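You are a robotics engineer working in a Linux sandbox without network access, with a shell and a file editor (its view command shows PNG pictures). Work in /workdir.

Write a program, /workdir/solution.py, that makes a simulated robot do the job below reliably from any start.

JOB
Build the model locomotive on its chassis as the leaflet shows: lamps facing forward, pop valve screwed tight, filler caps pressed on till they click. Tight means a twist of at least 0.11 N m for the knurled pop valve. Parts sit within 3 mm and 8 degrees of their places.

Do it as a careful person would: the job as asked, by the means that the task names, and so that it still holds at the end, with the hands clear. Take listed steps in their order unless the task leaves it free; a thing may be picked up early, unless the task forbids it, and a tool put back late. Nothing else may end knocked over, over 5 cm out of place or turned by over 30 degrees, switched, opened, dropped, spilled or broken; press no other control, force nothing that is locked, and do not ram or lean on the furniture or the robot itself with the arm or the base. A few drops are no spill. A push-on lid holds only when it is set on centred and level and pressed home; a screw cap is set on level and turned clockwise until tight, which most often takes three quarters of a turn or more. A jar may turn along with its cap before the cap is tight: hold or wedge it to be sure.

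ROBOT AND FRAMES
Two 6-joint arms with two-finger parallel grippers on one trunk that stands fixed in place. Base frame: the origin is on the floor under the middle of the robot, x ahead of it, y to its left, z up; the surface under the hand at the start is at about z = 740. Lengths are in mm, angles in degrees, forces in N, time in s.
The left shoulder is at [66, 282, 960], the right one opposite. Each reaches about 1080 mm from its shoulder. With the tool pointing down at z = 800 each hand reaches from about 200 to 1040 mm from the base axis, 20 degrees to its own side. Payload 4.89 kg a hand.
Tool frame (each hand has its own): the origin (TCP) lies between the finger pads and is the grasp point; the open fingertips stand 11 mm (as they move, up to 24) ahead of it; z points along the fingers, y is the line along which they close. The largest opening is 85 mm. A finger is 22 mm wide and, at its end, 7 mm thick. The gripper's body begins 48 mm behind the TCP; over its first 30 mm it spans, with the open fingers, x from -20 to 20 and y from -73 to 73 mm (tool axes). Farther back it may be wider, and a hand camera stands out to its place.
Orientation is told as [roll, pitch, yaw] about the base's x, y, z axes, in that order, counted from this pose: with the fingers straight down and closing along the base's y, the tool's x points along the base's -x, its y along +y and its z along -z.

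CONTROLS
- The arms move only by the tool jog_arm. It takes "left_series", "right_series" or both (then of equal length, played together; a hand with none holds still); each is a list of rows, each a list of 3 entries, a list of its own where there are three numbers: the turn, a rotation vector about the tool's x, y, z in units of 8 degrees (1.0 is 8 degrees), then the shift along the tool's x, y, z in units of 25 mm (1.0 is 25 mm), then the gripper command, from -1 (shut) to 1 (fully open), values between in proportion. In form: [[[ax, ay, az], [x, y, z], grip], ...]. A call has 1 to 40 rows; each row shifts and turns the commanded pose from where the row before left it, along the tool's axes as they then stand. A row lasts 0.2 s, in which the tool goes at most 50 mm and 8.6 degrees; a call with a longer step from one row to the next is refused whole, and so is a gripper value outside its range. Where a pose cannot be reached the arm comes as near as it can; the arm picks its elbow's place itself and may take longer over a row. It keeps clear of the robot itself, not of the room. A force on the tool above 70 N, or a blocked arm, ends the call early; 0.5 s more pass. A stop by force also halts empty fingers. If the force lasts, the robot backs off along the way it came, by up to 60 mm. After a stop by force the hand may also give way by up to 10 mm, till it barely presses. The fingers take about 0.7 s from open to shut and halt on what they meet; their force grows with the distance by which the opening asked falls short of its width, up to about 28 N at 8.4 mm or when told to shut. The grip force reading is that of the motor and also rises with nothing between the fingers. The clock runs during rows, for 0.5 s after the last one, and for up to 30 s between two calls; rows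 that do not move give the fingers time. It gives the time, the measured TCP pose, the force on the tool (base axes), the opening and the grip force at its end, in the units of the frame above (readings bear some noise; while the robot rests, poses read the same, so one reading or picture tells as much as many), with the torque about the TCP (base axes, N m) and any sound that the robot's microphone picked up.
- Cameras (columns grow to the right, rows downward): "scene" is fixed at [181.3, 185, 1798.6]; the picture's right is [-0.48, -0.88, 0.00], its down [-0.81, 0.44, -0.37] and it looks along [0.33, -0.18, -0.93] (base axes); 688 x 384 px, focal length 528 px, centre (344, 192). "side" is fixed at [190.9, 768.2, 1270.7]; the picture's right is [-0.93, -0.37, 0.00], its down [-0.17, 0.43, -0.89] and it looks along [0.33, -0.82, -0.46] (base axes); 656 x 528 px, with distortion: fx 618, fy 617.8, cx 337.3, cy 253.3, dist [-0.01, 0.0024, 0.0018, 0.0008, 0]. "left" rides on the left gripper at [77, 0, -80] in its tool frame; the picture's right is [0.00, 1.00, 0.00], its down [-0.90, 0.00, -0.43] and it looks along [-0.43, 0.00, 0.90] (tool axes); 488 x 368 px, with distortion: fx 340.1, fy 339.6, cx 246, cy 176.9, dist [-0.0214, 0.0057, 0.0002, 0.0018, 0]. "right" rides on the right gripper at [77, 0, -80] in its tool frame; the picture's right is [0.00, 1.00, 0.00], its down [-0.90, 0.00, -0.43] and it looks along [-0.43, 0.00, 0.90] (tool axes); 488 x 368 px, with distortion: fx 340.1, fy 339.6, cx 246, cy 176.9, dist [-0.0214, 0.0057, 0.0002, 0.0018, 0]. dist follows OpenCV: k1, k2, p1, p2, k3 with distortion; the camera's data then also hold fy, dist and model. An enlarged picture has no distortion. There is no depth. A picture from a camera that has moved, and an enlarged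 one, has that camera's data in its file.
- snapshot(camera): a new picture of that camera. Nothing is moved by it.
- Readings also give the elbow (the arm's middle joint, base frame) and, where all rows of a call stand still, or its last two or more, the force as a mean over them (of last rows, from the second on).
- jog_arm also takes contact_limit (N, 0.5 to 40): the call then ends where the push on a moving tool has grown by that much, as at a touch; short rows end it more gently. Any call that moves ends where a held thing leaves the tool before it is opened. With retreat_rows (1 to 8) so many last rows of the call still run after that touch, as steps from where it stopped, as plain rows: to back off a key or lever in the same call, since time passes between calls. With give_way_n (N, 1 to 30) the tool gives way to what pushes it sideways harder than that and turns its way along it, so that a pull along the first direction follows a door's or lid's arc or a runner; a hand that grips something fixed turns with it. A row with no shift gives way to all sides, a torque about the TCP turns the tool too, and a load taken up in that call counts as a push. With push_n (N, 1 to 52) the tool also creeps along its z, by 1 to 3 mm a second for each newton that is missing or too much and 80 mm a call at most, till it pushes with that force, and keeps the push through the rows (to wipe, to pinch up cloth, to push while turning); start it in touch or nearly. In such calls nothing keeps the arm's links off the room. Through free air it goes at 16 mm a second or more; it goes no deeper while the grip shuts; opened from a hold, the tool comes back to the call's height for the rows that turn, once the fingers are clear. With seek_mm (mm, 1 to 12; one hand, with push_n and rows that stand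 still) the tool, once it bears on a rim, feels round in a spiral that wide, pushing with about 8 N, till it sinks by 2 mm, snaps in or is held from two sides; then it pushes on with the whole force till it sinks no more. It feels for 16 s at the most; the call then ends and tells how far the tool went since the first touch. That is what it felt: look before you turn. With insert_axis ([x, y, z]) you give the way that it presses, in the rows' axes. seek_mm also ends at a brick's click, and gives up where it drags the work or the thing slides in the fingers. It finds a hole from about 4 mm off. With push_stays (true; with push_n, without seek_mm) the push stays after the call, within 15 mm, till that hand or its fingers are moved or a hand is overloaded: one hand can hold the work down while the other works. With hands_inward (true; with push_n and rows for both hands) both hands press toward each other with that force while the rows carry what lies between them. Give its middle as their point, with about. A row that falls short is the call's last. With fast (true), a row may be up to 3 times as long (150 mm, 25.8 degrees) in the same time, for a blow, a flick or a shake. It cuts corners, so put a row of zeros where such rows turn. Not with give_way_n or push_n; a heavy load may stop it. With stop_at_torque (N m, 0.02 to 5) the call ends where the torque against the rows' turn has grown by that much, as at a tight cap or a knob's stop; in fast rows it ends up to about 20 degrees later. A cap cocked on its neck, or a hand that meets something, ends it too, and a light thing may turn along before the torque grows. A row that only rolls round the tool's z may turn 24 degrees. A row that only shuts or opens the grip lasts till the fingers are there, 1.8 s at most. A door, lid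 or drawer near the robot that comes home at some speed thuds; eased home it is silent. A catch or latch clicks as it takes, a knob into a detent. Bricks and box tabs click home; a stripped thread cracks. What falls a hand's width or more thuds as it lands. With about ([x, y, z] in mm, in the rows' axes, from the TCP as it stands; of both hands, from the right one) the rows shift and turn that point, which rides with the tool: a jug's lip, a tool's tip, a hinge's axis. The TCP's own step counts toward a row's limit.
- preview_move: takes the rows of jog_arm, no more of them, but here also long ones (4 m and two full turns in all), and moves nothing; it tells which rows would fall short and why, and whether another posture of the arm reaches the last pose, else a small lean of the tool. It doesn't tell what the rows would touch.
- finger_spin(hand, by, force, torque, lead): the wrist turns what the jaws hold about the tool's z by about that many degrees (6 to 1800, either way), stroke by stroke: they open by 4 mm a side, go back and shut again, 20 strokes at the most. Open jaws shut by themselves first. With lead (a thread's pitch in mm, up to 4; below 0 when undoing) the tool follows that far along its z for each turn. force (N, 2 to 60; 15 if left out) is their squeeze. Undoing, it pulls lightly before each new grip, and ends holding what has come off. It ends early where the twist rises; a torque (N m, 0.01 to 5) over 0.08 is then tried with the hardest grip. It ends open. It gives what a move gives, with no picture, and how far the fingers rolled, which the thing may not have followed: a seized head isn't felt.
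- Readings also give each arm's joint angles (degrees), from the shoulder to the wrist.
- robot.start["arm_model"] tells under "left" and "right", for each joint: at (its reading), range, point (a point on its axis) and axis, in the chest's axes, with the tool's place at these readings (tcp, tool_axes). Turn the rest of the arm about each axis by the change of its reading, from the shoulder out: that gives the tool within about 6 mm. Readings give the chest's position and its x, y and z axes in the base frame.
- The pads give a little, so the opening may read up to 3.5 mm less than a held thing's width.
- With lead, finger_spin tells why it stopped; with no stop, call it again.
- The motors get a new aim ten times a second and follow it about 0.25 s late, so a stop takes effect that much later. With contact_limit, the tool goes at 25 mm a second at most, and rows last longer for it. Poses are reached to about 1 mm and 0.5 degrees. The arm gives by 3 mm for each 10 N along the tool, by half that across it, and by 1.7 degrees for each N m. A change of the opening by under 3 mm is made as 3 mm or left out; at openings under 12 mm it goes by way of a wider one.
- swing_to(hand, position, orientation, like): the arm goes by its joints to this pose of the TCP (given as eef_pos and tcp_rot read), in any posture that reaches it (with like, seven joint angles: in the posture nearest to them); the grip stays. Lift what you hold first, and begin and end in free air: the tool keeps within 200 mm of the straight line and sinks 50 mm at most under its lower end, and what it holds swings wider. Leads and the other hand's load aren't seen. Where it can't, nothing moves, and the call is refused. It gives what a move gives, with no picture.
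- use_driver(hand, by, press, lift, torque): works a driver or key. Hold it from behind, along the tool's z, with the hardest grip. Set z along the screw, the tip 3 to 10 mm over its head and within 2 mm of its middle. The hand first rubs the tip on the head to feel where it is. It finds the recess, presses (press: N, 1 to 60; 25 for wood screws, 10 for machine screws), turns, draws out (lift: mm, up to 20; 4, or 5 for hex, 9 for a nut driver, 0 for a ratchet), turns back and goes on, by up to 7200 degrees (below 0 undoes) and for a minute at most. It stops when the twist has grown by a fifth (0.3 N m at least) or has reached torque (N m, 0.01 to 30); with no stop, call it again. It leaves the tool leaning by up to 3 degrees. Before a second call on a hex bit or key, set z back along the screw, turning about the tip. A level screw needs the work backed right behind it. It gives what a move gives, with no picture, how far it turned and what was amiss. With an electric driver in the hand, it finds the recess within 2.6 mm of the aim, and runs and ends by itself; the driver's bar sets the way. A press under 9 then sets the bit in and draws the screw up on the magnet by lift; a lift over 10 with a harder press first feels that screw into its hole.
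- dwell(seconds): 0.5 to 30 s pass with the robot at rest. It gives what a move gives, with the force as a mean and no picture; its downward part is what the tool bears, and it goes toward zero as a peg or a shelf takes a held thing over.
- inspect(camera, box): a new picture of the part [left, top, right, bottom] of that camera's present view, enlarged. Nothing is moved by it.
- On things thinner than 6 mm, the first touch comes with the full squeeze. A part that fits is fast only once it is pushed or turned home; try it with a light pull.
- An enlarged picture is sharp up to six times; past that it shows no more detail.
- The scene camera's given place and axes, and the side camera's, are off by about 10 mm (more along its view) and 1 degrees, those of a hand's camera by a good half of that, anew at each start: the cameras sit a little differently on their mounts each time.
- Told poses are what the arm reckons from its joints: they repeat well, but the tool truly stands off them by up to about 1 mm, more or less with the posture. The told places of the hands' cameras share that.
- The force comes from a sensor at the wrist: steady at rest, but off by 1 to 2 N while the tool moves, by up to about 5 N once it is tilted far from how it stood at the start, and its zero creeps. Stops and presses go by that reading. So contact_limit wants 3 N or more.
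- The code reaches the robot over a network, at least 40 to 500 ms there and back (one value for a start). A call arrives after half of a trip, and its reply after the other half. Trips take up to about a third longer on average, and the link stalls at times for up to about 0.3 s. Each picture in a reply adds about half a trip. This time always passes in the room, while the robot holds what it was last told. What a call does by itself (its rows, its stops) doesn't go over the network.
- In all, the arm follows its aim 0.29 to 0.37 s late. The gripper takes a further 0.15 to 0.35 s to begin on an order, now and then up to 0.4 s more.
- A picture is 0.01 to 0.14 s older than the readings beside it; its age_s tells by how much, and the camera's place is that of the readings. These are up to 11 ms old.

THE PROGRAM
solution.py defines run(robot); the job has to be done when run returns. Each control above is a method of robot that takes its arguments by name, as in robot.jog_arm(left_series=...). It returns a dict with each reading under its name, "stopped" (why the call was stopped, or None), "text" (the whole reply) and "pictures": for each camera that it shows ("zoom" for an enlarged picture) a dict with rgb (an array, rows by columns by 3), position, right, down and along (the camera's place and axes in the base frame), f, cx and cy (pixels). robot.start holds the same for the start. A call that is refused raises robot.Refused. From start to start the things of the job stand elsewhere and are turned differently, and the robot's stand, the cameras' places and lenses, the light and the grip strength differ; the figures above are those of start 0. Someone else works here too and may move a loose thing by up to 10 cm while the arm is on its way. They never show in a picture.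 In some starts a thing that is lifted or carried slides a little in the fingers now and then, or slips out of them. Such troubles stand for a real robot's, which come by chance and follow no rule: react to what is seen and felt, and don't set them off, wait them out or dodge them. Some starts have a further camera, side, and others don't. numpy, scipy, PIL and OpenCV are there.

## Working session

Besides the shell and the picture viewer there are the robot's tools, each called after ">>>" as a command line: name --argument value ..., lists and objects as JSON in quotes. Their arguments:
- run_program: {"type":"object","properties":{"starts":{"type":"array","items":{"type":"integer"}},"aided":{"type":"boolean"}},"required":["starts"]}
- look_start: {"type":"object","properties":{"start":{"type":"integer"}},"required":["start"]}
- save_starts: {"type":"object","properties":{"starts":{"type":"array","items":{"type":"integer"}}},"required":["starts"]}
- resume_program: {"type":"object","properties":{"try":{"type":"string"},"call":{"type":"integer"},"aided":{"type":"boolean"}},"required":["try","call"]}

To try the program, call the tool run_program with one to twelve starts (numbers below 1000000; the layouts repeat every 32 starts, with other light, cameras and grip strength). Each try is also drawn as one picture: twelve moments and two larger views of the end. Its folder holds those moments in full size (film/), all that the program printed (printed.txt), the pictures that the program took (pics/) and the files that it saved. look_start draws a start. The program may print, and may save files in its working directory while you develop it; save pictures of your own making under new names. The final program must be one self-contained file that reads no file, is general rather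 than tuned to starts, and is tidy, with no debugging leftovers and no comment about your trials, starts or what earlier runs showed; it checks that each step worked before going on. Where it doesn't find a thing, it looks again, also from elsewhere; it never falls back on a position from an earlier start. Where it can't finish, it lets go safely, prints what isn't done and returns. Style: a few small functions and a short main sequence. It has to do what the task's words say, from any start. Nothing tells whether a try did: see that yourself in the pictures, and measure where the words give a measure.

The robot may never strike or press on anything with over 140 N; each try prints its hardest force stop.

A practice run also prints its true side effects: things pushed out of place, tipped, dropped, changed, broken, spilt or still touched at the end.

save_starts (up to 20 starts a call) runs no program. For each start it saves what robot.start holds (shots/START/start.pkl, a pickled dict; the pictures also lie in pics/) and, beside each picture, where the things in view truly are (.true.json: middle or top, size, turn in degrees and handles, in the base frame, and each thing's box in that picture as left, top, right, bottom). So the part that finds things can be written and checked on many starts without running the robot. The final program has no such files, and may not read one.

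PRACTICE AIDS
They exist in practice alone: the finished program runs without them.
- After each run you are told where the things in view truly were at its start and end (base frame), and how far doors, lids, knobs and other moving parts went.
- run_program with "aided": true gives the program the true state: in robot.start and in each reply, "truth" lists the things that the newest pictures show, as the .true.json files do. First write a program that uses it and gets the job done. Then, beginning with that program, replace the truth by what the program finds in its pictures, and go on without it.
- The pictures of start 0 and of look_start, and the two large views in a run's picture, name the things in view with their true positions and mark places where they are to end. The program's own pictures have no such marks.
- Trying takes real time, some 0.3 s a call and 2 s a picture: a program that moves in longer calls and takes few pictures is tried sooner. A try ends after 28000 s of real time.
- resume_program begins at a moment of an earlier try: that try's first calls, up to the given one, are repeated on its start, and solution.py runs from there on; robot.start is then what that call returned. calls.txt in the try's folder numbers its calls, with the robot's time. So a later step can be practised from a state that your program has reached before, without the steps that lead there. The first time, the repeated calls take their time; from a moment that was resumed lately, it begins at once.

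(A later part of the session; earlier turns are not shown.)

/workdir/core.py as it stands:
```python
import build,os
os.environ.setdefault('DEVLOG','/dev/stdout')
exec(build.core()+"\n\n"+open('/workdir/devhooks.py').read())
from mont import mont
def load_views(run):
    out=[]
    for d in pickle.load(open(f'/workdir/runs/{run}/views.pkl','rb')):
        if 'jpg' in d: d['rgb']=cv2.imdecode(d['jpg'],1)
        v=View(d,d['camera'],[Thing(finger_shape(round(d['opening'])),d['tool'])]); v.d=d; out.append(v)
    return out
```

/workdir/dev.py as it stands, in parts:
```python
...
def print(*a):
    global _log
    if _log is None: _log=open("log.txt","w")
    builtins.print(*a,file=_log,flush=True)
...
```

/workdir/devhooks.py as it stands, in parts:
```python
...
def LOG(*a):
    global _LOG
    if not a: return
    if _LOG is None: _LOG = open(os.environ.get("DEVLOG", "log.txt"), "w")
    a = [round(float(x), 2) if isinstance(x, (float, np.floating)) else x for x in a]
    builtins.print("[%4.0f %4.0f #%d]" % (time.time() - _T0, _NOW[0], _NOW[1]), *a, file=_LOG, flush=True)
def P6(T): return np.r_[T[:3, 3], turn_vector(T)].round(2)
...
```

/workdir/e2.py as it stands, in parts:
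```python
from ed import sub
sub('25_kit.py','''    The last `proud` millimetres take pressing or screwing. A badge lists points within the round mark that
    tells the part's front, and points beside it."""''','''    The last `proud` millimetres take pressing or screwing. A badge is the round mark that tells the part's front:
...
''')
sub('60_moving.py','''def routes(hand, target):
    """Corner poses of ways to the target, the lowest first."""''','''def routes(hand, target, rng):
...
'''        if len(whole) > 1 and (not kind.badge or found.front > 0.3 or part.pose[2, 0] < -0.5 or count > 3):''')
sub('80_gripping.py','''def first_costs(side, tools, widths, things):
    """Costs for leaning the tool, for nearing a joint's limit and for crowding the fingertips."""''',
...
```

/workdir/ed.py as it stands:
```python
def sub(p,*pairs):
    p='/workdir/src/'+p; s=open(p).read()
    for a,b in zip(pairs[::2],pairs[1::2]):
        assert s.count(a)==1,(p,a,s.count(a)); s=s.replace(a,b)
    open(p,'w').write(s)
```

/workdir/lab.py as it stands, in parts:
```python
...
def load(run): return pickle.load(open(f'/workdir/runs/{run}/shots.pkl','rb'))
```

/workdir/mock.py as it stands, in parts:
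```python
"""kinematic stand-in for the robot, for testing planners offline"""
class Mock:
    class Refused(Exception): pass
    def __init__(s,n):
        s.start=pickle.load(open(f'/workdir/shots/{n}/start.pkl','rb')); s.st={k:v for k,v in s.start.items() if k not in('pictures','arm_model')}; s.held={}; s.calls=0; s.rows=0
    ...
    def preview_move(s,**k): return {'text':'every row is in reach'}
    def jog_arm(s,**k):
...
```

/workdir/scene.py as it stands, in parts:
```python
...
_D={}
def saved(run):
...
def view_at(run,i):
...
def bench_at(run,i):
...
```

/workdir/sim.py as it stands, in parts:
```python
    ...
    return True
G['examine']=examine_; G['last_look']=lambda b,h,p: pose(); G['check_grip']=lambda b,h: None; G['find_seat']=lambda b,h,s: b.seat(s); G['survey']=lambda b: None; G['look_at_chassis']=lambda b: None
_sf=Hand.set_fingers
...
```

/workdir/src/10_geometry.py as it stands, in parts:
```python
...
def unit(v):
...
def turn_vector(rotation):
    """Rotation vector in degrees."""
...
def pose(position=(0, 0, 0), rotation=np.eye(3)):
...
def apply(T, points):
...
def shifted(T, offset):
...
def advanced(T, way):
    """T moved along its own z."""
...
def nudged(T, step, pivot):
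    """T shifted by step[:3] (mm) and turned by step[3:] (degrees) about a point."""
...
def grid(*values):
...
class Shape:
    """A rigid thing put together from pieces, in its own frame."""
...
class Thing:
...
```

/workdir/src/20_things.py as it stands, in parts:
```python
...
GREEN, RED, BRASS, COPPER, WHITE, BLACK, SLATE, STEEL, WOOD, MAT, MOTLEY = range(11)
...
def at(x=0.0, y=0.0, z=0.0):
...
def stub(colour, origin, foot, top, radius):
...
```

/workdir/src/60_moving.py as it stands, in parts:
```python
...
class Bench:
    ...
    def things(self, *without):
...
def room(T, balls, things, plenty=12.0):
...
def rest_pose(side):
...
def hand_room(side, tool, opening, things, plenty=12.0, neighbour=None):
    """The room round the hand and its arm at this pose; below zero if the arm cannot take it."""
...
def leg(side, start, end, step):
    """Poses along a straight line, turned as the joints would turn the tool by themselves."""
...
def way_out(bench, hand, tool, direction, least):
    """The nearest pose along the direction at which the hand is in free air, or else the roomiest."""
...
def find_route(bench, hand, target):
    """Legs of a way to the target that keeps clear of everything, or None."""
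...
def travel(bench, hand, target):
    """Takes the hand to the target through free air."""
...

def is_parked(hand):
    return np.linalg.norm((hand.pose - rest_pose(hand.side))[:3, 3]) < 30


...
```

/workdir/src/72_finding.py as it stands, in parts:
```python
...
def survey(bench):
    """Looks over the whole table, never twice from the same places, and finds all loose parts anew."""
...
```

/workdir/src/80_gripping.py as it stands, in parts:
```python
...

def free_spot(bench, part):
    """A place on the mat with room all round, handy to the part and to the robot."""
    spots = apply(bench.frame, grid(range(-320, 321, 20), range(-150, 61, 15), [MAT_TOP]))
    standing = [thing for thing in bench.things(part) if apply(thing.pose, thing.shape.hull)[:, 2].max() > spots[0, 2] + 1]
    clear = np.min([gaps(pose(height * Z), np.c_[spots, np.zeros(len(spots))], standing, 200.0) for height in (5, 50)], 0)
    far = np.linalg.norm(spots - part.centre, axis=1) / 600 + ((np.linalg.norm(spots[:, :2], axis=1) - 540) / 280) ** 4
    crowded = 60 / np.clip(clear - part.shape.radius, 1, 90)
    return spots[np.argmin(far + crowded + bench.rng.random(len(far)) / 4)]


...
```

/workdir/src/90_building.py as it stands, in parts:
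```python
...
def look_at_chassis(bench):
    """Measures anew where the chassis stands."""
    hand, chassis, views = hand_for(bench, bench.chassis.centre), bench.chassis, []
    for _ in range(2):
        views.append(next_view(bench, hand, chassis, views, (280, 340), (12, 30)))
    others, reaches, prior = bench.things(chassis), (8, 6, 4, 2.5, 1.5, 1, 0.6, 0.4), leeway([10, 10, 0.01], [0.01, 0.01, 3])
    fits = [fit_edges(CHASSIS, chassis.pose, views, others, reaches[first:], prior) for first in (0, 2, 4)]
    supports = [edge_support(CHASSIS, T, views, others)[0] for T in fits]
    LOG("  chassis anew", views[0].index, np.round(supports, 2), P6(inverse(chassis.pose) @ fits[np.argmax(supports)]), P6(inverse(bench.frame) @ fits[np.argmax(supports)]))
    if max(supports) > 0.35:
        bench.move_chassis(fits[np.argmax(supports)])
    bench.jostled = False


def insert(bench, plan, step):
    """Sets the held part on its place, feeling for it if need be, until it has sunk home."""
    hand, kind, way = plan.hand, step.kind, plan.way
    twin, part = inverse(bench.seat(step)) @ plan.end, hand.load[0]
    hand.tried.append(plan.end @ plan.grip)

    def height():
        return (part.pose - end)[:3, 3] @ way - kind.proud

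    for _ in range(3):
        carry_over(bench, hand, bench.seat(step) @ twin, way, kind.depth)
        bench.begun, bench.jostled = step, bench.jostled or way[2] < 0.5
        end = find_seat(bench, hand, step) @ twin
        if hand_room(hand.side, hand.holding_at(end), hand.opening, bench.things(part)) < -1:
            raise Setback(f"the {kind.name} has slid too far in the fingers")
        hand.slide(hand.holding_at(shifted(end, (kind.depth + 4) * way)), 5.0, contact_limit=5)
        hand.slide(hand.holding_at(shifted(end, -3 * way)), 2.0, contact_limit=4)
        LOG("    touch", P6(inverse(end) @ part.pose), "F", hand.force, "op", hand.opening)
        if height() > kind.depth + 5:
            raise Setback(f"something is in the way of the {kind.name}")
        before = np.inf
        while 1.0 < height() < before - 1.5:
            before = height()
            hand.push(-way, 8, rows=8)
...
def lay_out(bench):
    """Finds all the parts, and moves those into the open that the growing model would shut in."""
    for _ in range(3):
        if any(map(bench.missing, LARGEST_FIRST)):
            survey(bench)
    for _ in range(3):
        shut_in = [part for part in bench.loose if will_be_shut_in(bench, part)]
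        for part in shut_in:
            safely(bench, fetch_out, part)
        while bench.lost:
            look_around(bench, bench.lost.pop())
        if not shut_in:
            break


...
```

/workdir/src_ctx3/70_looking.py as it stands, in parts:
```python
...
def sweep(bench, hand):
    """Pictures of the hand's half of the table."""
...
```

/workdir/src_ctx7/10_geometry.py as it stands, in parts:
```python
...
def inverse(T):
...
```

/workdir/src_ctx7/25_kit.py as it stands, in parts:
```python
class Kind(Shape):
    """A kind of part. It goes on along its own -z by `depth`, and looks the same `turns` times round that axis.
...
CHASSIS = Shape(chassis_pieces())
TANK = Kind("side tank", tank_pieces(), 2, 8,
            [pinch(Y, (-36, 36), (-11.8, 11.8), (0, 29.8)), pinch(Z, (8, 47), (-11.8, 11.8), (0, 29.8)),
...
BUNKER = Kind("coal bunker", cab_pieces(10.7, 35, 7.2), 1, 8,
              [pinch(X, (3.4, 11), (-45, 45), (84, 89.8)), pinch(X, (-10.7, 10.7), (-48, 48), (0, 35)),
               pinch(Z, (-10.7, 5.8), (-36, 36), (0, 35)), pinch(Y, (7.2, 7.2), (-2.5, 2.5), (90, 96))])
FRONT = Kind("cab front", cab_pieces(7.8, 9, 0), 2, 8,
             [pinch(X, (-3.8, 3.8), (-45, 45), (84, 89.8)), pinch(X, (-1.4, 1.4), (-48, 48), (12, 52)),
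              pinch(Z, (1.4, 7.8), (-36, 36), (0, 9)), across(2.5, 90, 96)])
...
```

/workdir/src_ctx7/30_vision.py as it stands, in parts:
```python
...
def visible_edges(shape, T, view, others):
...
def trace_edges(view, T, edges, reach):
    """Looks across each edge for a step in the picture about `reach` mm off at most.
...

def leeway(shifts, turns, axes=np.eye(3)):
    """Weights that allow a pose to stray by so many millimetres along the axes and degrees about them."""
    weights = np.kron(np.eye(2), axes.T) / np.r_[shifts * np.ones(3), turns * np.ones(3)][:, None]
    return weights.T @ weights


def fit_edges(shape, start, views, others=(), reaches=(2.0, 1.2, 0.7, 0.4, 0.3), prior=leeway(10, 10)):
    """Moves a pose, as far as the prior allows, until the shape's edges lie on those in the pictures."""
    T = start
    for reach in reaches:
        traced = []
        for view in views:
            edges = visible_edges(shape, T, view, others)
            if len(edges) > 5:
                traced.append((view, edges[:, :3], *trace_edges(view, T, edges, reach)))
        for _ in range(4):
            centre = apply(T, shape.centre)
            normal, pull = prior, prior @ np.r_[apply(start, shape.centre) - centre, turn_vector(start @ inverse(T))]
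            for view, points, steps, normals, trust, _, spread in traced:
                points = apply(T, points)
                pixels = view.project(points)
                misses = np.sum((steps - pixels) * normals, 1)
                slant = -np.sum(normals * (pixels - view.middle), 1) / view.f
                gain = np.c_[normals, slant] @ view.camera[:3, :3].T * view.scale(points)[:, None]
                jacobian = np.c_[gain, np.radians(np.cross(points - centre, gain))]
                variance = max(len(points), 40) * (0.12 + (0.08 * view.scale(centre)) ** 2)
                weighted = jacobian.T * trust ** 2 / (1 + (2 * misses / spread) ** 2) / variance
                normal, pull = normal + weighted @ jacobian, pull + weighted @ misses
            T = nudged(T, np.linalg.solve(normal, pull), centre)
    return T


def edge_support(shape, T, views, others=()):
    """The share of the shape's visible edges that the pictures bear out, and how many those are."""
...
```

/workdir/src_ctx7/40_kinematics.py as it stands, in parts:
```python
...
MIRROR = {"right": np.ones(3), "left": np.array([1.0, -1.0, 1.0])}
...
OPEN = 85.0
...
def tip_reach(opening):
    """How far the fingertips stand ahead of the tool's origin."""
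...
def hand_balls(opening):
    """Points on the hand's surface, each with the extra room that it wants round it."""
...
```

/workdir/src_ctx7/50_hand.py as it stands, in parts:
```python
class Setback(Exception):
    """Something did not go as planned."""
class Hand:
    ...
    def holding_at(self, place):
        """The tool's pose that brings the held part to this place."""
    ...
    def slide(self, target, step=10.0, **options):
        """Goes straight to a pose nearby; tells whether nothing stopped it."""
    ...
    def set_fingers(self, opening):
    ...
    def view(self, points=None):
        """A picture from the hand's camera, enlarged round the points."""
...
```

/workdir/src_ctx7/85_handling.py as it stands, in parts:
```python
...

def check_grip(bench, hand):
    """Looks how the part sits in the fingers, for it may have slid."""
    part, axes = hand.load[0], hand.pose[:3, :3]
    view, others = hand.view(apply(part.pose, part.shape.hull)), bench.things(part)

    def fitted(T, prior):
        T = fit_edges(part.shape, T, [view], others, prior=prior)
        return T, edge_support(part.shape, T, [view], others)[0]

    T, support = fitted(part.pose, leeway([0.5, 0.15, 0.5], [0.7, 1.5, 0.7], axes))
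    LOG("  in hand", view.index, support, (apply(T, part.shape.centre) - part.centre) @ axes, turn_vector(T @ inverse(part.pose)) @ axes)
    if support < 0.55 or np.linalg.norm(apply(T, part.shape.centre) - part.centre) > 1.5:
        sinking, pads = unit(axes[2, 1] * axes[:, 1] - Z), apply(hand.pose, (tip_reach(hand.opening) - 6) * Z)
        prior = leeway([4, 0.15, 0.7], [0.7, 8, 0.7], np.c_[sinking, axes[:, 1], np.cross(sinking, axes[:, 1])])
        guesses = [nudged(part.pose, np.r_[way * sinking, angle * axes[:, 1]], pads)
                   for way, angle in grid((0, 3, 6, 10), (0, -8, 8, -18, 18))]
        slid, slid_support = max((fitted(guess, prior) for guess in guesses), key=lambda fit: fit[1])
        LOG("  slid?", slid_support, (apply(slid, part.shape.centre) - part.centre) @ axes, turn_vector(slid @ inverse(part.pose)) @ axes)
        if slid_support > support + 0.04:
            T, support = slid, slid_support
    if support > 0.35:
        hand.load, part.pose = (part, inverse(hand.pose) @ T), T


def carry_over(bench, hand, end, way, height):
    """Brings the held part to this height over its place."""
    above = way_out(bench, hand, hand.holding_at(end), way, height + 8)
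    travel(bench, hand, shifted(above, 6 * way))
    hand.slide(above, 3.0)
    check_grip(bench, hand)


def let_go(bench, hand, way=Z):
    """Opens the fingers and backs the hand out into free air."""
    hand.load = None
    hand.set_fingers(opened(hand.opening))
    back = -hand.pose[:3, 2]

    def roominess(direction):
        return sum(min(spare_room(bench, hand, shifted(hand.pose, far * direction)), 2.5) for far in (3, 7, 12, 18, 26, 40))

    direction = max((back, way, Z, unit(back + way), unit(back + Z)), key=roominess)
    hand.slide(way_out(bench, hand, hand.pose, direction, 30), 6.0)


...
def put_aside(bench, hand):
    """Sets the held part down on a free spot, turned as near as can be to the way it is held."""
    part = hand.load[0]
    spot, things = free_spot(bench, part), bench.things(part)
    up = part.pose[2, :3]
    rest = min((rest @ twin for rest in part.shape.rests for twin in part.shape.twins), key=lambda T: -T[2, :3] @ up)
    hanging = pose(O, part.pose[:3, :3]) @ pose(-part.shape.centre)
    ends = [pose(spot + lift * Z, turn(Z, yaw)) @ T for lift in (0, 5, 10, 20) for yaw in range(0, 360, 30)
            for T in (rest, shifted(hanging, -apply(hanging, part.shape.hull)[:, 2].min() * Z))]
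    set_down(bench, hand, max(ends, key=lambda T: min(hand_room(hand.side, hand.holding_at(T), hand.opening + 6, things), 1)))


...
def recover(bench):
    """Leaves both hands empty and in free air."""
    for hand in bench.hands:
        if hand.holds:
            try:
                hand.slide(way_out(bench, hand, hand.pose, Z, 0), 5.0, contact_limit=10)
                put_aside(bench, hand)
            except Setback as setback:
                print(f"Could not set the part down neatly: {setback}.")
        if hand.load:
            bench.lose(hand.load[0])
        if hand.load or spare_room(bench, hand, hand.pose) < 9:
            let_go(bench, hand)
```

View /workdir/v/a.png

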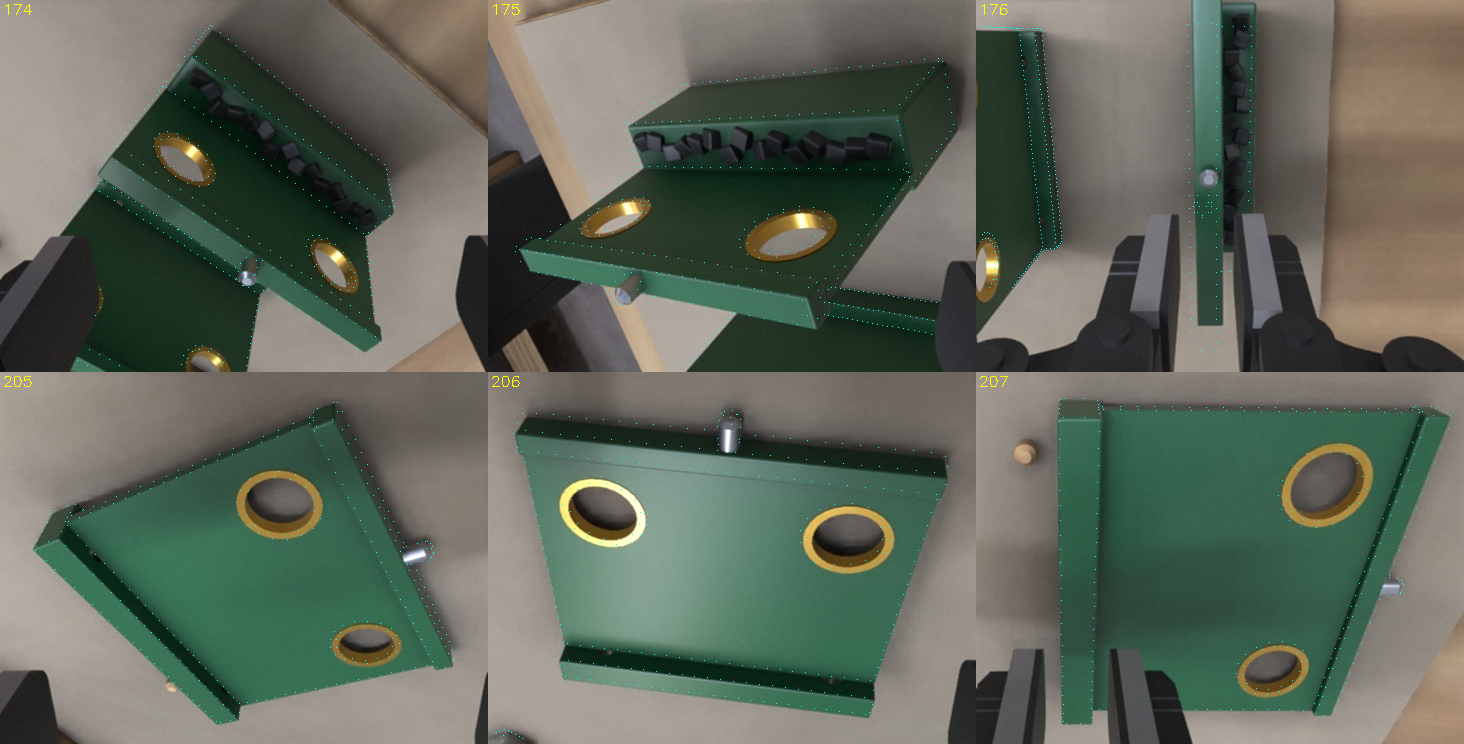

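```bash
cd /workdir && export OMP_NUM_THREADS=1 OPENBLAS_NUM_THREADS=1 DEVLOG=/tmp/x.log; ./L 019_start5 | grep -E "#(81[0-9]|69[0-9]|70[0-3]) " | cut -c1-200; sed -n '695,701p;811,817p' runs/019_start5/calls.txt; S=1 C=3 O=1 python3 vw.py 019_start5 197 198 199; cat > t36.py <<'E'
import sys,time
import core; from core import *
import pickle
exec(open('scene.py').read())
np.set_printoptions(precision=1,suppress=True,linewidth=160)
run='019_start5'
for i,kind in ((175,BUNKER),(198,FRONT)):
    b=bench_at(run,i+1); d0,d1=saved(run)[i],saved(run)[i+1]
    h=[h for h in b.hands if h.side==d0['side']][0]; o=[x for x in b.hands if x is not h][0]
    o.pose=rest_pose(o.side); h.pose=d0['tool']; h.opening=h.asked=d1['opening']; h.reaches=lambda t:True
    part=[t for t in b.loose if t.shape is kind][0]
    print(kind.name,'from',P6(d0['tool']),'to',P6(d1['tool']),'part',P6(part.pose))
    r=find_route(b,h,advanced(d1['tool'],-8))
    for a,e in r:
        print('  leg',a[:3,3],e[:3,3],[round(float(room(T,hand_balls(round(h.opening)),[part],40.0)),1) for T in leg(h.side,a,e,36.0)])
E
python3 t36.py
```

```text
1309#695 examined coal bunker left 175 0.68 0.72 0.0 [1.4 1.3 -1. 0.3 -0.5 -0. ]
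1309#695 plan left cost 1.31 w 7.6 grip [7.2 0.05 87.16] leans [(10.0), (10.0)]
1318#700 last look 176 0.61 92 [-0.11 -0.02 0.23] [-0.17 1.72 0. ]
1320#703 gripped coal bunker opening 7.8 of 7.6 miss [-0.72 -0.4 -0.72 -0.25 -0.32 -0.11] F [1.8 -0.4 0.2]
1519#810 < jog_arm {} {'hardest press of base, trunk or arm so far': '64 N'} | hardest press of base, trunk or arm so far: 64 N
1524#811 examined cab front left 198 0.71 0.8 0.0 [-1. -0.8 -1.2 0.3 0.2 0. ]
1524#811 plan left cost 1.12 w 7.6 grip [0. -0.05 87.16] leans [(10.0), (10.0)]
1526#812 < jog_arm {} {'stopped': 'stopped in row 1 (left hand): the held thing left the tool; the commanded pose is now the measured one', 'hardest press of base, trunk or arm so far': '64 N', 'stopp
1532#814 < jog_arm {} {'hardest press of base, trunk or arm so far': '64 N'} | hardest press of base, trunk or arm so far: 64 N
1533#815 < jog_arm {} {'hardest press of base, trunk or arm so far': '64 N'} | hardest press of base, trunk or arm so far: 64 N
1533#816 last look 199 0.04 120 [0.01 -0. -0.02] [-0. -0.04 -0. ]
1533#816 SETBACK the cab front is no longer where it was 
1533#816 ===== cab front
1534#817 < jog_arm {} {'hardest press of base, trunk or arm so far': '64 N'} | hardest press of base, trunk or arm so far: 64 N
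1535#819 < jog_arm {} {'hardest press of base, trunk or arm so far': '64 N'} | hardest press of base, trunk or arm so far: 64 N
695 1393.5 s inspect
696 1398.6 s jog_arm
697 1399.0 s preview_move
698 1405.0 s jog_arm
699 1406.4 s jog_arm
700 1406.6 s inspect
701 1408.3 s jog_arm
811 1681.0 s inspect
812 1687.9 s jog_arm
813 1688.4 s preview_move
814 1694.4 s jog_arm
815 1695.7 s jog_arm
816 1695.8 s inspect
817 1698.0 s jog_arm
coal bunker from [ 625.   229.2  860.5 -123.4  -88.8   38.5] to [ 589.6  219.7  883.5   -0.9 -169.8   -0.2] part [581.4 225.5 749.8  -0.3  -0.1 -90.5]
  leg [625.  229.2 860.4] [591.  219.7 891.4] [-2.6, -2.9, -2.3, -2.7, -1.9, -1.0, -0.0, 1.0, 2.1, 3.2, 4.4, 5.7, 7.0, 8.4, 9.8, 11.2, 11.9, 12.8, 13.4, 13.9, 14.9, 15.6, 16.3, 17.2, 18.5, 19.8]
cab front from [ 625.   144.4  861.  -123.3  -88.7   38.3] to [ 589.3  141.9  883.7    0.4 -169.9    0. ] part [581.7 140.6 749.8  -0.    0.2  90.2]
  leg [625.  144.4 861. ] [590.7 141.9 891.6] [-2.9, -2.7, -2.7, -2.1, -1.1, -0.3, 0.5, 1.4, 2.5, 3.6, 4.8, 6.1, 7.4, 8.7, 10.1, 11.5, 12.2, 13.0, 13.9, 14.1, 15.0, 15.8, 16.6, 17.4, 18.7, 20.1]
```

View /workdir/v/a.png

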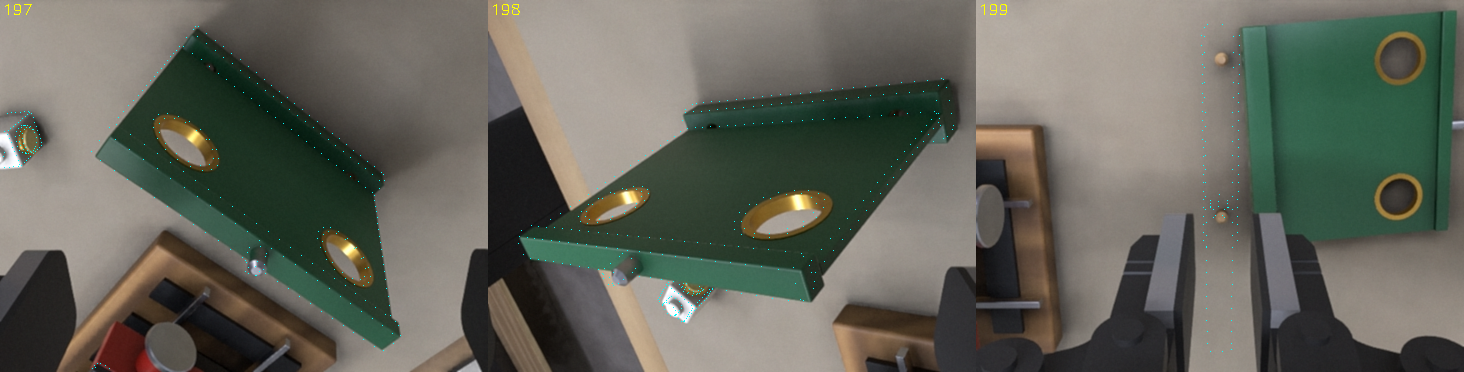

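```bash
cd /workdir && export OMP_NUM_THREADS=1 OPENBLAS_NUM_THREADS=1 DEVLOG=/tmp/x.log; cp -r src src_ctx8; cat ed.py core.py; grep -n "set_fingers" src/*.py; cat > t37.py <<'E'
import sys,time
import core; from core import *
import pickle
exec(open('scene.py').read())
np.set_printoptions(precision=1,suppress=True,linewidth=160)
def vis2(shape,T,view,others):
    e=visible_edges(shape,T,view,others)
    rays=unit(e[:,:3]-apply(inverse(T),view.eye))
    return e[np.abs(np.sum(rays*e[:,3:],1))<0.9]
def sup2(shape,T,view,others):
    edges=vis2(shape,T,view,others)
    if len(edges)<6: return 0
    _,normals,trust,offsets,spread=trace_edges(view,T,edges,0.25)
    w=1/((np.abs(normals@normals.T)>0.9).sum(1)+8)
    return (w*np.sqrt(trust)*np.exp(-0.5*(offsets/spread)**2)).sum()/max(w.sum(),0.9)
out=[]
for run in sys.argv[1:]:
  for i,d in enumerate(saved(run)):
    if 'check_grip' not in d['by']: continue
    v=view_at(run,i); b=bench_at(run,i); d=v.d
    part=min([t for t in b.loose if t.shape.name==d['held']],key=lambda t:np.linalg.norm(t.centre-d['tool'][:3,3]))
    others=b.things(part); axes=d['tool'][:3,:3]; K=part.shape
    sinking, pads = unit(axes[2, 1] * axes[:, 1] - Z), apply(d['tool'], (tip_reach(d['opening']) - 6) * Z)
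    T0=fit_edges(K,part.pose,[v],others,prior=leeway([0.5, 0.15, 0.5], [0.7, 1.5, 0.7], axes))
    s0,n0=edge_support(K,T0,[v],others)[0],sup2(K,T0,v,others)
    if min(s0,n0)>0.58: print(run,i,d['held'],'ok %.2f %.2f'%(s0,n0)); continue
    prior = leeway([4, 0.15, 0.7], [0.7, 8, 0.7], np.c_[sinking, axes[:, 1], np.cross(sinking, axes[:, 1])])
    Ts=[fit_edges(K,nudged(part.pose,np.r_[w*sinking,a*axes[:,1]],pads),[v],others,prior=prior) for w,a in grid((0,3,6),(0,-6,6,-12,12,-18,18,-24,24))]
    def show(T):
        M=T@inverse(part.pose); return '(%.1f %.0f°)'%((apply(M,pads)-pads)@sinking,(turn_vector(M)@axes)[1])
    s=[edge_support(K,T,[v],others)[0] for T in Ts]; n=[sup2(K,T,v,others) for T in Ts]
    print(run,i,d['held'],'?? %.2f %.2f'%(s0,n0),'old %.2f'%max(s),show(Ts[np.argmax(s)]),'new %.2f'%max(n),show(Ts[np.argmax(n)]),flush=True)
E
(python3 t37.py 018_start1 018_start4 018_start13 019_start2 019_start5 > o1.txt 2>&1 &) ; python3 t37.py 018_start3 019_start6 019_start7 019_start8 019_start9 > o2.txt 2>&1; sleep 20; cat o1.txt o2.txt | grep -v " ok " | sed 's/_start/s/'; cat o1.txt o2.txt | grep -c " ok "
```

```text
def sub(p,*pairs):
    p='/workdir/src/'+p; s=open(p).read()
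    for a,b in zip(pairs[::2],pairs[1::2]):
        assert s.count(a)==1,(p,a,s.count(a)); s=s.replace(a,b)
    open(p,'w').write(s)
import build,os
os.environ.setdefault('DEVLOG','/dev/stdout')
exec(build.core()+"\n\n"+open('/workdir/devhooks.py').read())
from mont import mont
def load_views(run):
    out=[]
    for d in pickle.load(open(f'/workdir/runs/{run}/views.pkl','rb')):
        if 'jpg' in d: d['rgb']=cv2.imdecode(d['jpg'],1)
        v=View(d,d['camera'],[Thing(finger_shape(round(d['opening'])),d['tool'])]); v.d=d; out.append(v)
    return out
src/50_hand.py:70:    def set_fingers(self, opening):
src/70_looking.py:53:        hand.set_fingers(OPEN)
src/85_handling.py:9:    hand.set_fingers(plan.opening)
src/85_handling.py:21:    hand.set_fingers(0)
src/85_handling.py:92:    hand.set_fingers(opened(hand.opening))
src/90_building.py:112:    hand.set_fingers(0)
018s1 150 coal bunker ?? 0.62 0.51 old 0.62 (1.6 -0°) new 0.59 (1.6 -0°)
018s1 157 cab front ?? 0.67 0.54 old 0.75 (0.2 -4°) new 0.74 (1.0 -0°)
018s4 86 smokebox ?? 0.49 0.52 old 0.57 (1.3 1°) new 0.57 (1.3 1°)
018s4 212 lamp ?? 0.54 0.55 old 0.66 (-0.0 -3°) new 0.65 (-0.0 -3°)
018s4 497 lamp ?? 0.52 0.51 old 0.56 (-0.2 4°) new 0.57 (-0.0 6°)
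018s13 128 dome ?? 0.54 0.58 old 0.62 (4.8 -25°) new 0.63 (-0.3 1°)
018s13 180 coal bunker ?? 0.72 0.58 old 0.77 (1.4 -0°) new 0.74 (2.2 -0°)
018s13 194 cab roof ?? 0.47 0.46 old 0.64 (2.2 -2°) new 0.53 (1.3 -1°)
018s13 201 buffer ?? 0.58 0.59 old 0.58 (-0.1 -0°) new 0.60 (-0.1 -0°)
018s13 215 lamp ?? 0.30 0.28 old 0.42 (1.3 -7°) new 0.46 (1.3 -7°)
019s2 47 side tank ?? 0.53 0.60 old 0.68 (1.4 1°) new 0.71 (1.4 1°)
019s2 144 cab front ?? 0.50 0.61 old 0.58 (2.6 1°) new 0.63 (0.8 0°)
019s2 151 cab roof ?? 0.54 0.57 old 0.58 (-0.3 1°) new 0.60 (-0.3 1°)
019s5 47 side tank ?? 0.41 0.32 old 0.54 (0.9 -0°) new 0.51 (0.7 -0°)
019s5 85 filler cap ?? 0.56 0.56 old 0.58 (-1.8 24°) new 0.59 (-1.8 24°)
019s5 94 boiler ?? 0.56 0.58 old 0.63 (-0.9 -1°) new 0.64 (-0.7 -1°)
019s5 108 chimney ?? 0.46 0.47 old 0.46 (-0.3 0°) new 0.48 (-0.3 0°)
019s5 119 dome ?? 0.50 0.53 old 0.63 (5.9 -29°) new 0.64 (5.9 -29°)
019s5 126 pop valve ?? 0.50 0.52 old 0.70 (3.5 -18°) new 0.72 (3.5 -18°)
019s5 177 coal bunker ?? 0.32 0.28 old 0.52 (-0.2 -18°) new 0.48 (-1.9 -12°)
019s5 179 coal bunker ?? 0.55 0.37 old 0.60 (-0.5 -19°) new 0.57 (-0.5 -19°)
019s5 181 coal bunker ?? 0.45 0.39 old 0.53 (-0.3 14°) new 0.45 (2.4 5°)
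019s5 183 coal bunker ?? 0.53 0.35 old 0.67 (1.0 -13°) new 0.69 (6.0 -12°)
019s5 193 coal bunker ?? 0.68 0.53 old 0.69 (2.0 1°) new 0.67 (2.0 1°)
019s5 208 cab front ?? 0.36 0.36 old 0.61 (-1.3 1°) new 0.59 (-1.3 1°)
019s5 212 cab front ?? 0.37 0.21 old 0.55 (4.3 -25°) new 0.47 (7.0 -21°)
019s5 214 cab front ?? 0.55 0.44 old 0.62 (-0.6 -5°) new 0.58 (-0.6 -5°)
019s5 216 cab front ?? 0.22 0.18 old 0.50 (-0.1 14°) new 0.32 (-0.8 -13°)
018s3 164 coal bunker ?? 0.48 0.52 old 0.62 (1.6 -17°) new 0.60 (-1.0 -6°)
018s3 166 coal bunker ?? 0.59 0.45 old 0.65 (2.0 11°) new 0.60 (-2.6 12°)
018s3 168 coal bunker ?? 0.52 0.49 old 0.61 (-2.3 1°) new 0.62 (-2.3 1°)
018s3 182 cab roof ?? 0.55 0.59 old 0.55 (-0.1 0°) new 0.60 (-0.1 0°)
018s3 189 buffer ?? 0.48 0.47 old 0.60 (1.3 -1°) new 0.60 (1.3 -1°)
018s3 193 buffer ?? 0.57 0.60 old 0.63 (-0.2 2°) new 0.66 (-0.2 2°)
018s3 221 buffer ?? 0.54 0.54 old 0.60 (1.0 -1°) new 0.64 (1.0 -1°)
018s3 273 buffer ?? 0.28 0.27 old 0.36 (2.6 -20°) new 0.36 (0.3 -16°)
018s3 294 buffer ?? 0.50 0.53 old 0.52 (-0.6 -3°) new 0.54 (-0.6 -3°)
018s3 340 buffer ?? 0.16 0.15 old 0.25 (6.8 13°) new 0.25 (6.8 13°)
018s3 372 buffer ?? 0.56 0.56 old 0.63 (0.9 25°) new 0.61 (0.9 25°)
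018s3 374 buffer ?? 0.49 0.49 old 0.54 (1.0 26°) new 0.51 (1.0 26°)
018s3 380 buffer ?? 0.53 0.56 old 0.54 (-0.2 -1°) new 0.57 (-0.2 -1°)
018s3 382 buffer ?? 0.54 0.56 old 0.57 (-0.6 0°) new 0.59 (-0.6 0°)
018s3 384 buffer ?? 0.49 0.51 old 0.50 (-0.2 -0°) new 0.51 (-0.2 -0°)
019s6 137 smokebox ?? 0.39 0.39 old 0.73 (1.9 0°) new 0.73 (1.9 0°)
019s6 205 coal bunker ?? 0.63 0.54 old 0.65 (-0.9 -0°) new 0.59 (1.0 0°)
019s6 212 cab front ?? 0.58 0.54 old 0.60 (0.3 0°) new 0.65 (2.1 1°)
019s6 221 cab roof ?? 0.61 0.55 old 0.64 (-0.6 1°) new 0.59 (1.0 -0°)
019s6 241 buffer ?? 0.50 0.50 old 0.69 (-1.1 5°) new 0.73 (-1.1 5°)
019s6 243 buffer ?? 0.57 0.57 old 0.58 (-0.5 -0°) new 0.58 (-0.5 -0°)
019s6 267 buffer ?? 0.54 0.55 old 0.56 (-1.1 -0°) new 0.56 (0.2 -0°)
019s6 275 buffer ?? 0.49 0.52 old 0.54 (1.4 -1°) new 0.55 (0.8 -1°)
019s6 284 lamp ?? 0.40 0.38 old 0.63 (3.1 -2°) new 0.70 (3.4 -1°)
019s6 291 lamp ?? 0.53 0.45 old 0.68 (1.0 -10°) new 0.64 (1.0 -10°)
019s6 302 lamp ?? 0.50 0.47 old 0.56 (-1.3 -0°) new 0.54 (-1.3 -0°)
019s6 317 lamp ?? 0.51 0.52 old 0.59 (0.4 -2°) new 0.58 (-0.3 -2°)
019s6 338 lamp ?? 0.56 0.52 old 0.61 (0.2 0°) new 0.55 (0.2 0°)
019s6 414 lamp ?? 0.42 0.45 old 0.57 (-1.5 6°) new 0.60 (-1.5 6°)
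019s6 533 lamp ?? 0.28 0.27 old 0.35 (-1.0 25°) new 0.34 (-0.3 27°)
019s7 90 smokebox ?? 0.50 0.48 old 0.60 (-1.2 -0°) new 0.58 (-1.2 -0°)
019s7 111 pop valve ?? 0.60 0.53 old 0.62 (0.2 -1°) new 0.56 (2.0 -1°)
019s7 141 coal bunker ?? 0.66 0.55 old 0.70 (1.9 -0°) new 0.67 (1.9 -0°)
019s7 184 lamp ?? 0.56 0.54 old 0.67 (-1.1 -4°) new 0.64 (-1.1 -4°)
019s7 197 lamp ?? 0.56 0.55 old 0.65 (-0.0 4°) new 0.63 (0.1 4°)
019s8 47 side tank ?? 0.60 0.57 old 0.66 (0.4 0°) new 0.66 (0.8 0°)
019s8 86 smokebox ?? 0.34 0.35 old 0.41 (1.8 1°) new 0.40 (1.8 1°)
019s8 107 pop valve ?? 0.56 0.58 old 0.59 (0.3 -0°) new 0.62 (0.3 -0°)
019s8 126 gas tank ?? 0.36 0.38 old 0.40 (-1.2 -1°) new 0.42 (-1.2 -1°)
019s9 79 boiler ?? 0.51 0.51 old 0.58 (-0.8 -1°) new 0.58 (-0.8 -1°)
019s9 140 cab front ?? 0.68 0.55 old 0.69 (0.9 0°) new 0.68 (1.9 1°)
019s9 154 buffer ?? 0.33 0.37 old 0.46 (1.1 10°) new 0.57 (1.1 10°)
205
```

```bash
cd /workdir && export OMP_NUM_THREADS=1 OPENBLAS_NUM_THREADS=1 DEVLOG=/tmp/x.log; python3 - <<'E'
from ed import sub
sub('60_moving.py','''def is_parked(hand):''','''def ready_fingers(bench, hand, opening):
    """Opens or shuts the empty fingers, after backing off until nothing is in their sweep."""
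    def free(tool):
        return all(hand_room(hand.side, tool, width, bench.things()) > 5 for width in np.linspace(hand.opening, opening, 6))

    if not free(hand.pose):
        tools = [shifted(hand.pose, way * direction) for way in range(10, 130, 10) for direction in (-hand.pose[:3, 2], Z)]
        travel(bench, hand, next(filter(free, tools), rest_pose(hand.side)))
    hand.set_fingers(opening)


def is_parked(hand):''')
sub('70_looking.py','        hand.set_fingers(OPEN)','        ready_fingers(bench, hand, OPEN)')
sub('90_building.py','    hand.set_fingers(0)\n','    ready_fingers(bench, hand, 0)\n',
'''        if hand_room(hand.side, hand.holding_at(end), hand.opening, bench.things(part)) < -1:
            raise Setback(f"the {kind.name} has slid too far in the fingers")
''','',
'''    for _ in range(3):
        carry_over''','''    for _ in range(2):
        carry_over''')
sub('30_vision.py','''def leeway(''','''def even_support(shape, T, view, others):
    """The share of the edges that one picture bears out, with few edges across counting as much as many along."""
    edges = visible_edges(shape, T, view, others)
    edges = edges[np.abs(np.sum(unit(edges[:, :3] - apply(inverse(T), view.eye)) * edges[:, 3:], 1)) < 0.9]
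    if len(edges) < 6:
        return 0.0
    _, normals, trust, offsets, spread = trace_edges(view, T, edges, 0.25)
    weights = 1 / (np.sum(np.abs(normals @ normals.T) > 0.9, 1) + 8)
    return weights @ (np.sqrt(trust) * np.exp(-0.5 * (offsets / spread) ** 2)) / max(weights.sum(), 0.9)


def leeway(''')
s=open('src/30_vision.py').read()
a=s.index('def even_support'); b=s.index('def leeway(')
fn=s[a:b]; s=s[:a]+s[b:]+'\n\n'+fn.rstrip()+'\n'; open('src/30_vision.py','w').write(s)
s=open('src/85_handling.py').read()
a=s.index('def check_grip'); b=s.index('def let_go')
s=s[:a]+'''def check_grip(bench, hand):
    """Looks how the part sits in the fingers, for it may have slid. The greater the slide, the clearer it has to show."""
    part, axes = hand.load[0], hand.pose[:3, :3]
    view, others = hand.view(apply(part.pose, part.shape.hull)), bench.things(part)
    sinking, pads = unit(axes[2, 1] * axes[:, 1] - Z), apply(hand.pose, (tip_reach(hand.opening) - 6) * Z)

    def belief(T):
        motion = T @ inverse(part.pose)
        return (even_support(part.shape, T, view, others) - np.linalg.norm(turn_vector(motion)) / 130
                - np.linalg.norm(apply(motion, pads) - pads) / 45)

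    fits = [fit_edges(part.shape, part.pose, [view], others, prior=leeway([0.5, 0.15, 0.5], [0.7, 1.5, 0.7], axes))]
    if belief(fits[0]) < 0.55:
        prior = leeway([4, 0.15, 0.7], [0.7, 8, 0.7], np.c_[sinking, axes[:, 1], np.cross(sinking, axes[:, 1])])
        fits += [fit_edges(part.shape, nudged(part.pose, np.r_[way * sinking, angle * axes[:, 1]], pads), [view], others,
                           prior=prior) for way, angle in grid((0, 3, 7), range(-24, 25, 6))]
    T = max(fits, key=belief)
    LOG("  in hand", view.index, belief(fits[0]), belief(T), (apply(T, part.shape.centre) - part.centre) @ axes, turn_vector(T @ inverse(part.pose)) @ axes)
    if belief(T) > 0.25:
        hand.load, part.pose = (part, inverse(hand.pose) @ T), T


def carry_over(bench, hand, end, way, height):
    """Brings the held part to this height over its place, and makes sure that the hand can follow it down."""
    part, above = hand.load[0], way_out(bench, hand, hand.holding_at(end), way, height + 8)
    travel(bench, hand, shifted(above, 6 * way))
    hand.slide(above, 3.0)
    check_grip(bench, hand)
    if hand_room(hand.side, hand.holding_at(end), hand.opening, bench.things(part)) < -1:
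        raise Setback(f"the {part.shape.name} has slid too far in the fingers")


'''+s[b:]
open('src/85_handling.py','w').write(s)
sub('85_handling.py','    hand.set_fingers(plan.opening)\n','    ready_fingers(bench, hand, plan.opening)\n',
'''    spot, things = free_spot(bench, part), bench.things(part)
''','''    spot, things = free_spot(bench, part, part.centre - 250 * Y * MIRROR[hand.side]), bench.things(part)
''',
'''        if hand.holds:
            try:
                hand.slide(way_out(bench, hand, hand.pose, Z, 0), 5.0, contact_limit=10)
                put_aside(bench, hand)
            except Setback as setback:
''','''        for _ in range(4):
            try:
                if hand.holds:
                    hand.slide(way_out(bench, hand, hand.pose, Z, 0), 5.0, contact_limit=10)
                    put_aside(bench, hand)
            except Setback as setback:
''','Could not set the part down neatly','Not set down yet')
sub('80_gripping.py','''def free_spot(bench, part):
    """A place on the mat with room all round, handy to the part and to the robot."""''','''def free_spot(bench, part, near):
    """A place on the mat with room all round the part, near to a point and handy to the robot."""''',
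'np.linalg.norm(spots - part.centre, axis=1) / 600','np.linalg.norm(spots - near, axis=1) / 600',
'free_spot(bench, part)\n    places','free_spot(bench, part, part.centre)\n    places')
E
tail -15 src/30_vision.py; python3 build.py dev; cat sim.py | head -40
```

```text
            _, _, trust, offsets, spread = trace_edges(view, T, edges, 0.25)
            hits.append(np.sqrt(trust) * np.exp(-0.5 * (offsets / spread) ** 2))
    hits = np.concatenate(hits)
    return hits.sum() / max(len(hits), 20), len(hits)


def even_support(shape, T, view, others):
    """The share of the edges that one picture bears out, with few edges across counting as much as many along."""
    edges = visible_edges(shape, T, view, others)
    edges = edges[np.abs(np.sum(unit(edges[:, :3] - apply(inverse(T), view.eye)) * edges[:, 3:], 1)) < 0.9]
    if len(edges) < 6:
        return 0.0
    _, normals, trust, offsets, spread = trace_edges(view, T, edges, 0.25)
    weights = 1 / (np.sum(np.abs(normals @ normals.T) > 0.9, 1) + 8)
    return weights @ (np.sqrt(trust) * np.exp(-0.5 * (offsets / spread) ** 2)) / max(weights.sum(), 0.9)
2232 lines
"""planning statistics on random scenes, with ideal sight and physics"""
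import core,sys
from core import *
exec(open('scene.py').read())
G=core.__dict__
class Dummy:
    index=0
    def __init__(s,h): s.eye=(h.pose@h.mount)[:3,3]
Hand.view=lambda s,p=None: Dummy(s)
def examine_(bench,part,search=True):
    hand=hand_for(bench,part.centre); vs=[]
    for k in range(2): vs.append(next_view(bench,hand,part,vs,face=part.pose[:3,0] if part.shape.badge and vs and part.pose[2,0]>-.5 else None))
    return True
G['examine']=examine_; G['last_look']=lambda b,h,p: pose(); G['check_grip']=lambda b,h: None; G['find_seat']=lambda b,h,s: b.seat(s); G['survey']=lambda b: None; G['look_at_chassis']=lambda b: None
_sf=Hand.set_fingers
W=[0]
def sf(s,o):
    s.robot._r.held[s.side]=W[0] if o==0 else 0; W[0]=0; _sf(s,o)
Hand.set_fingers=sf
_g=grasp; COSTS=[]
def g_(b,plan,part):
    COSTS.append((part.shape.name,round(float(plan.cost),1),int(plan.opening-plan.width<5)))
    hand=plan.hand; old=Hand.set_fingers
    def sf2(s,o):
        if o==0: W[0]=plan.width
        old(s,o)
    Hand.set_fingers=sf2
    try: return _g(b,plan,part)
    finally: Hand.set_fingers=old
G['grasp']=g_
_sd=set_down
def sd_(b,hand,end):
    part=hand.load[0]; kind=part.shape
    carry_over(b,hand,end,Z,4); hand.slide(hand.holding_at(end),5.); let_go(b,hand)
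    up=end[2,:3]; best=None
    for rest in kind.rests:
        for T,c in releases(kind,rest):
            for tw in kind.twins:
                a=angle_between((T@tw)[2,:3],up)+c*.01
                if best is None or a<best[0]: best=a,rest@tw
```

```bash
cd /workdir && export OMP_NUM_THREADS=1 OPENBLAS_NUM_THREADS=1 DEVLOG=/tmp/x.log; python3 - <<'E'
from ed import sub
sub('25_kit.py','''TANK = Kind(''','''STAND = Shape([piece for y in (-36, 36) for piece in stub(WOOD, at(0, y), -2, 7, 2.4)])       # holds the cab front up
TANK = Kind(''')
sub('90_building.py','''            survey(bench)
    for _ in range(3):
        shut_in''','''            survey(bench)
    bench.fixed += [Thing(STAND, part.pose) for part in bench.loose if part.shape is FRONT and part.pose[2, 2] > 0.95]
    for _ in range(3):
        shut_in''')
E
python3 build.py dev; (timeout 500 python3 sim.py 1 2 > o1.txt 2>&1 &) ; timeout 500 python3 sim.py 3 4 > o2.txt 2>&1; sleep 30; tail -n 8 o1.txt o2.txt | cut -c1-300
```

```text
2234 lines
==> o1.txt <==
--- scene 1 [580. -30. 821.   0.   0. -90.]
   190s grasps 23 costly [('filler cap', 5.9, 0), ('filler cap', 4.1, 0), ('lamp', 4.1, 0)]
--- scene 2 [580. -30. 821.   0.   0. -90.]

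==> o2.txt <==
--- scene 3 [785.  35. 821.   0.   0. -45.]
   153s grasps 24 costly [('filler cap', 5.0, 0), ('buffer', 4.0, 0)]
--- scene 4 [630. -30. 821.   0.   0. -90.]
   147s grasps 22 costly [('lamp', 3.7, 1)]
```

```bash
sleep 45; cd /workdir; tail -n 2 o1.txt | cut -c1-300; pgrep -f sim.py
```

```text
   190s grasps 23 costly [('filler cap', 5.9, 0), ('filler cap', 4.1, 0), ('lamp', 4.1, 0)]
--- scene 2 [580. -30. 821.   0.   0. -90.]
7300
7302
```

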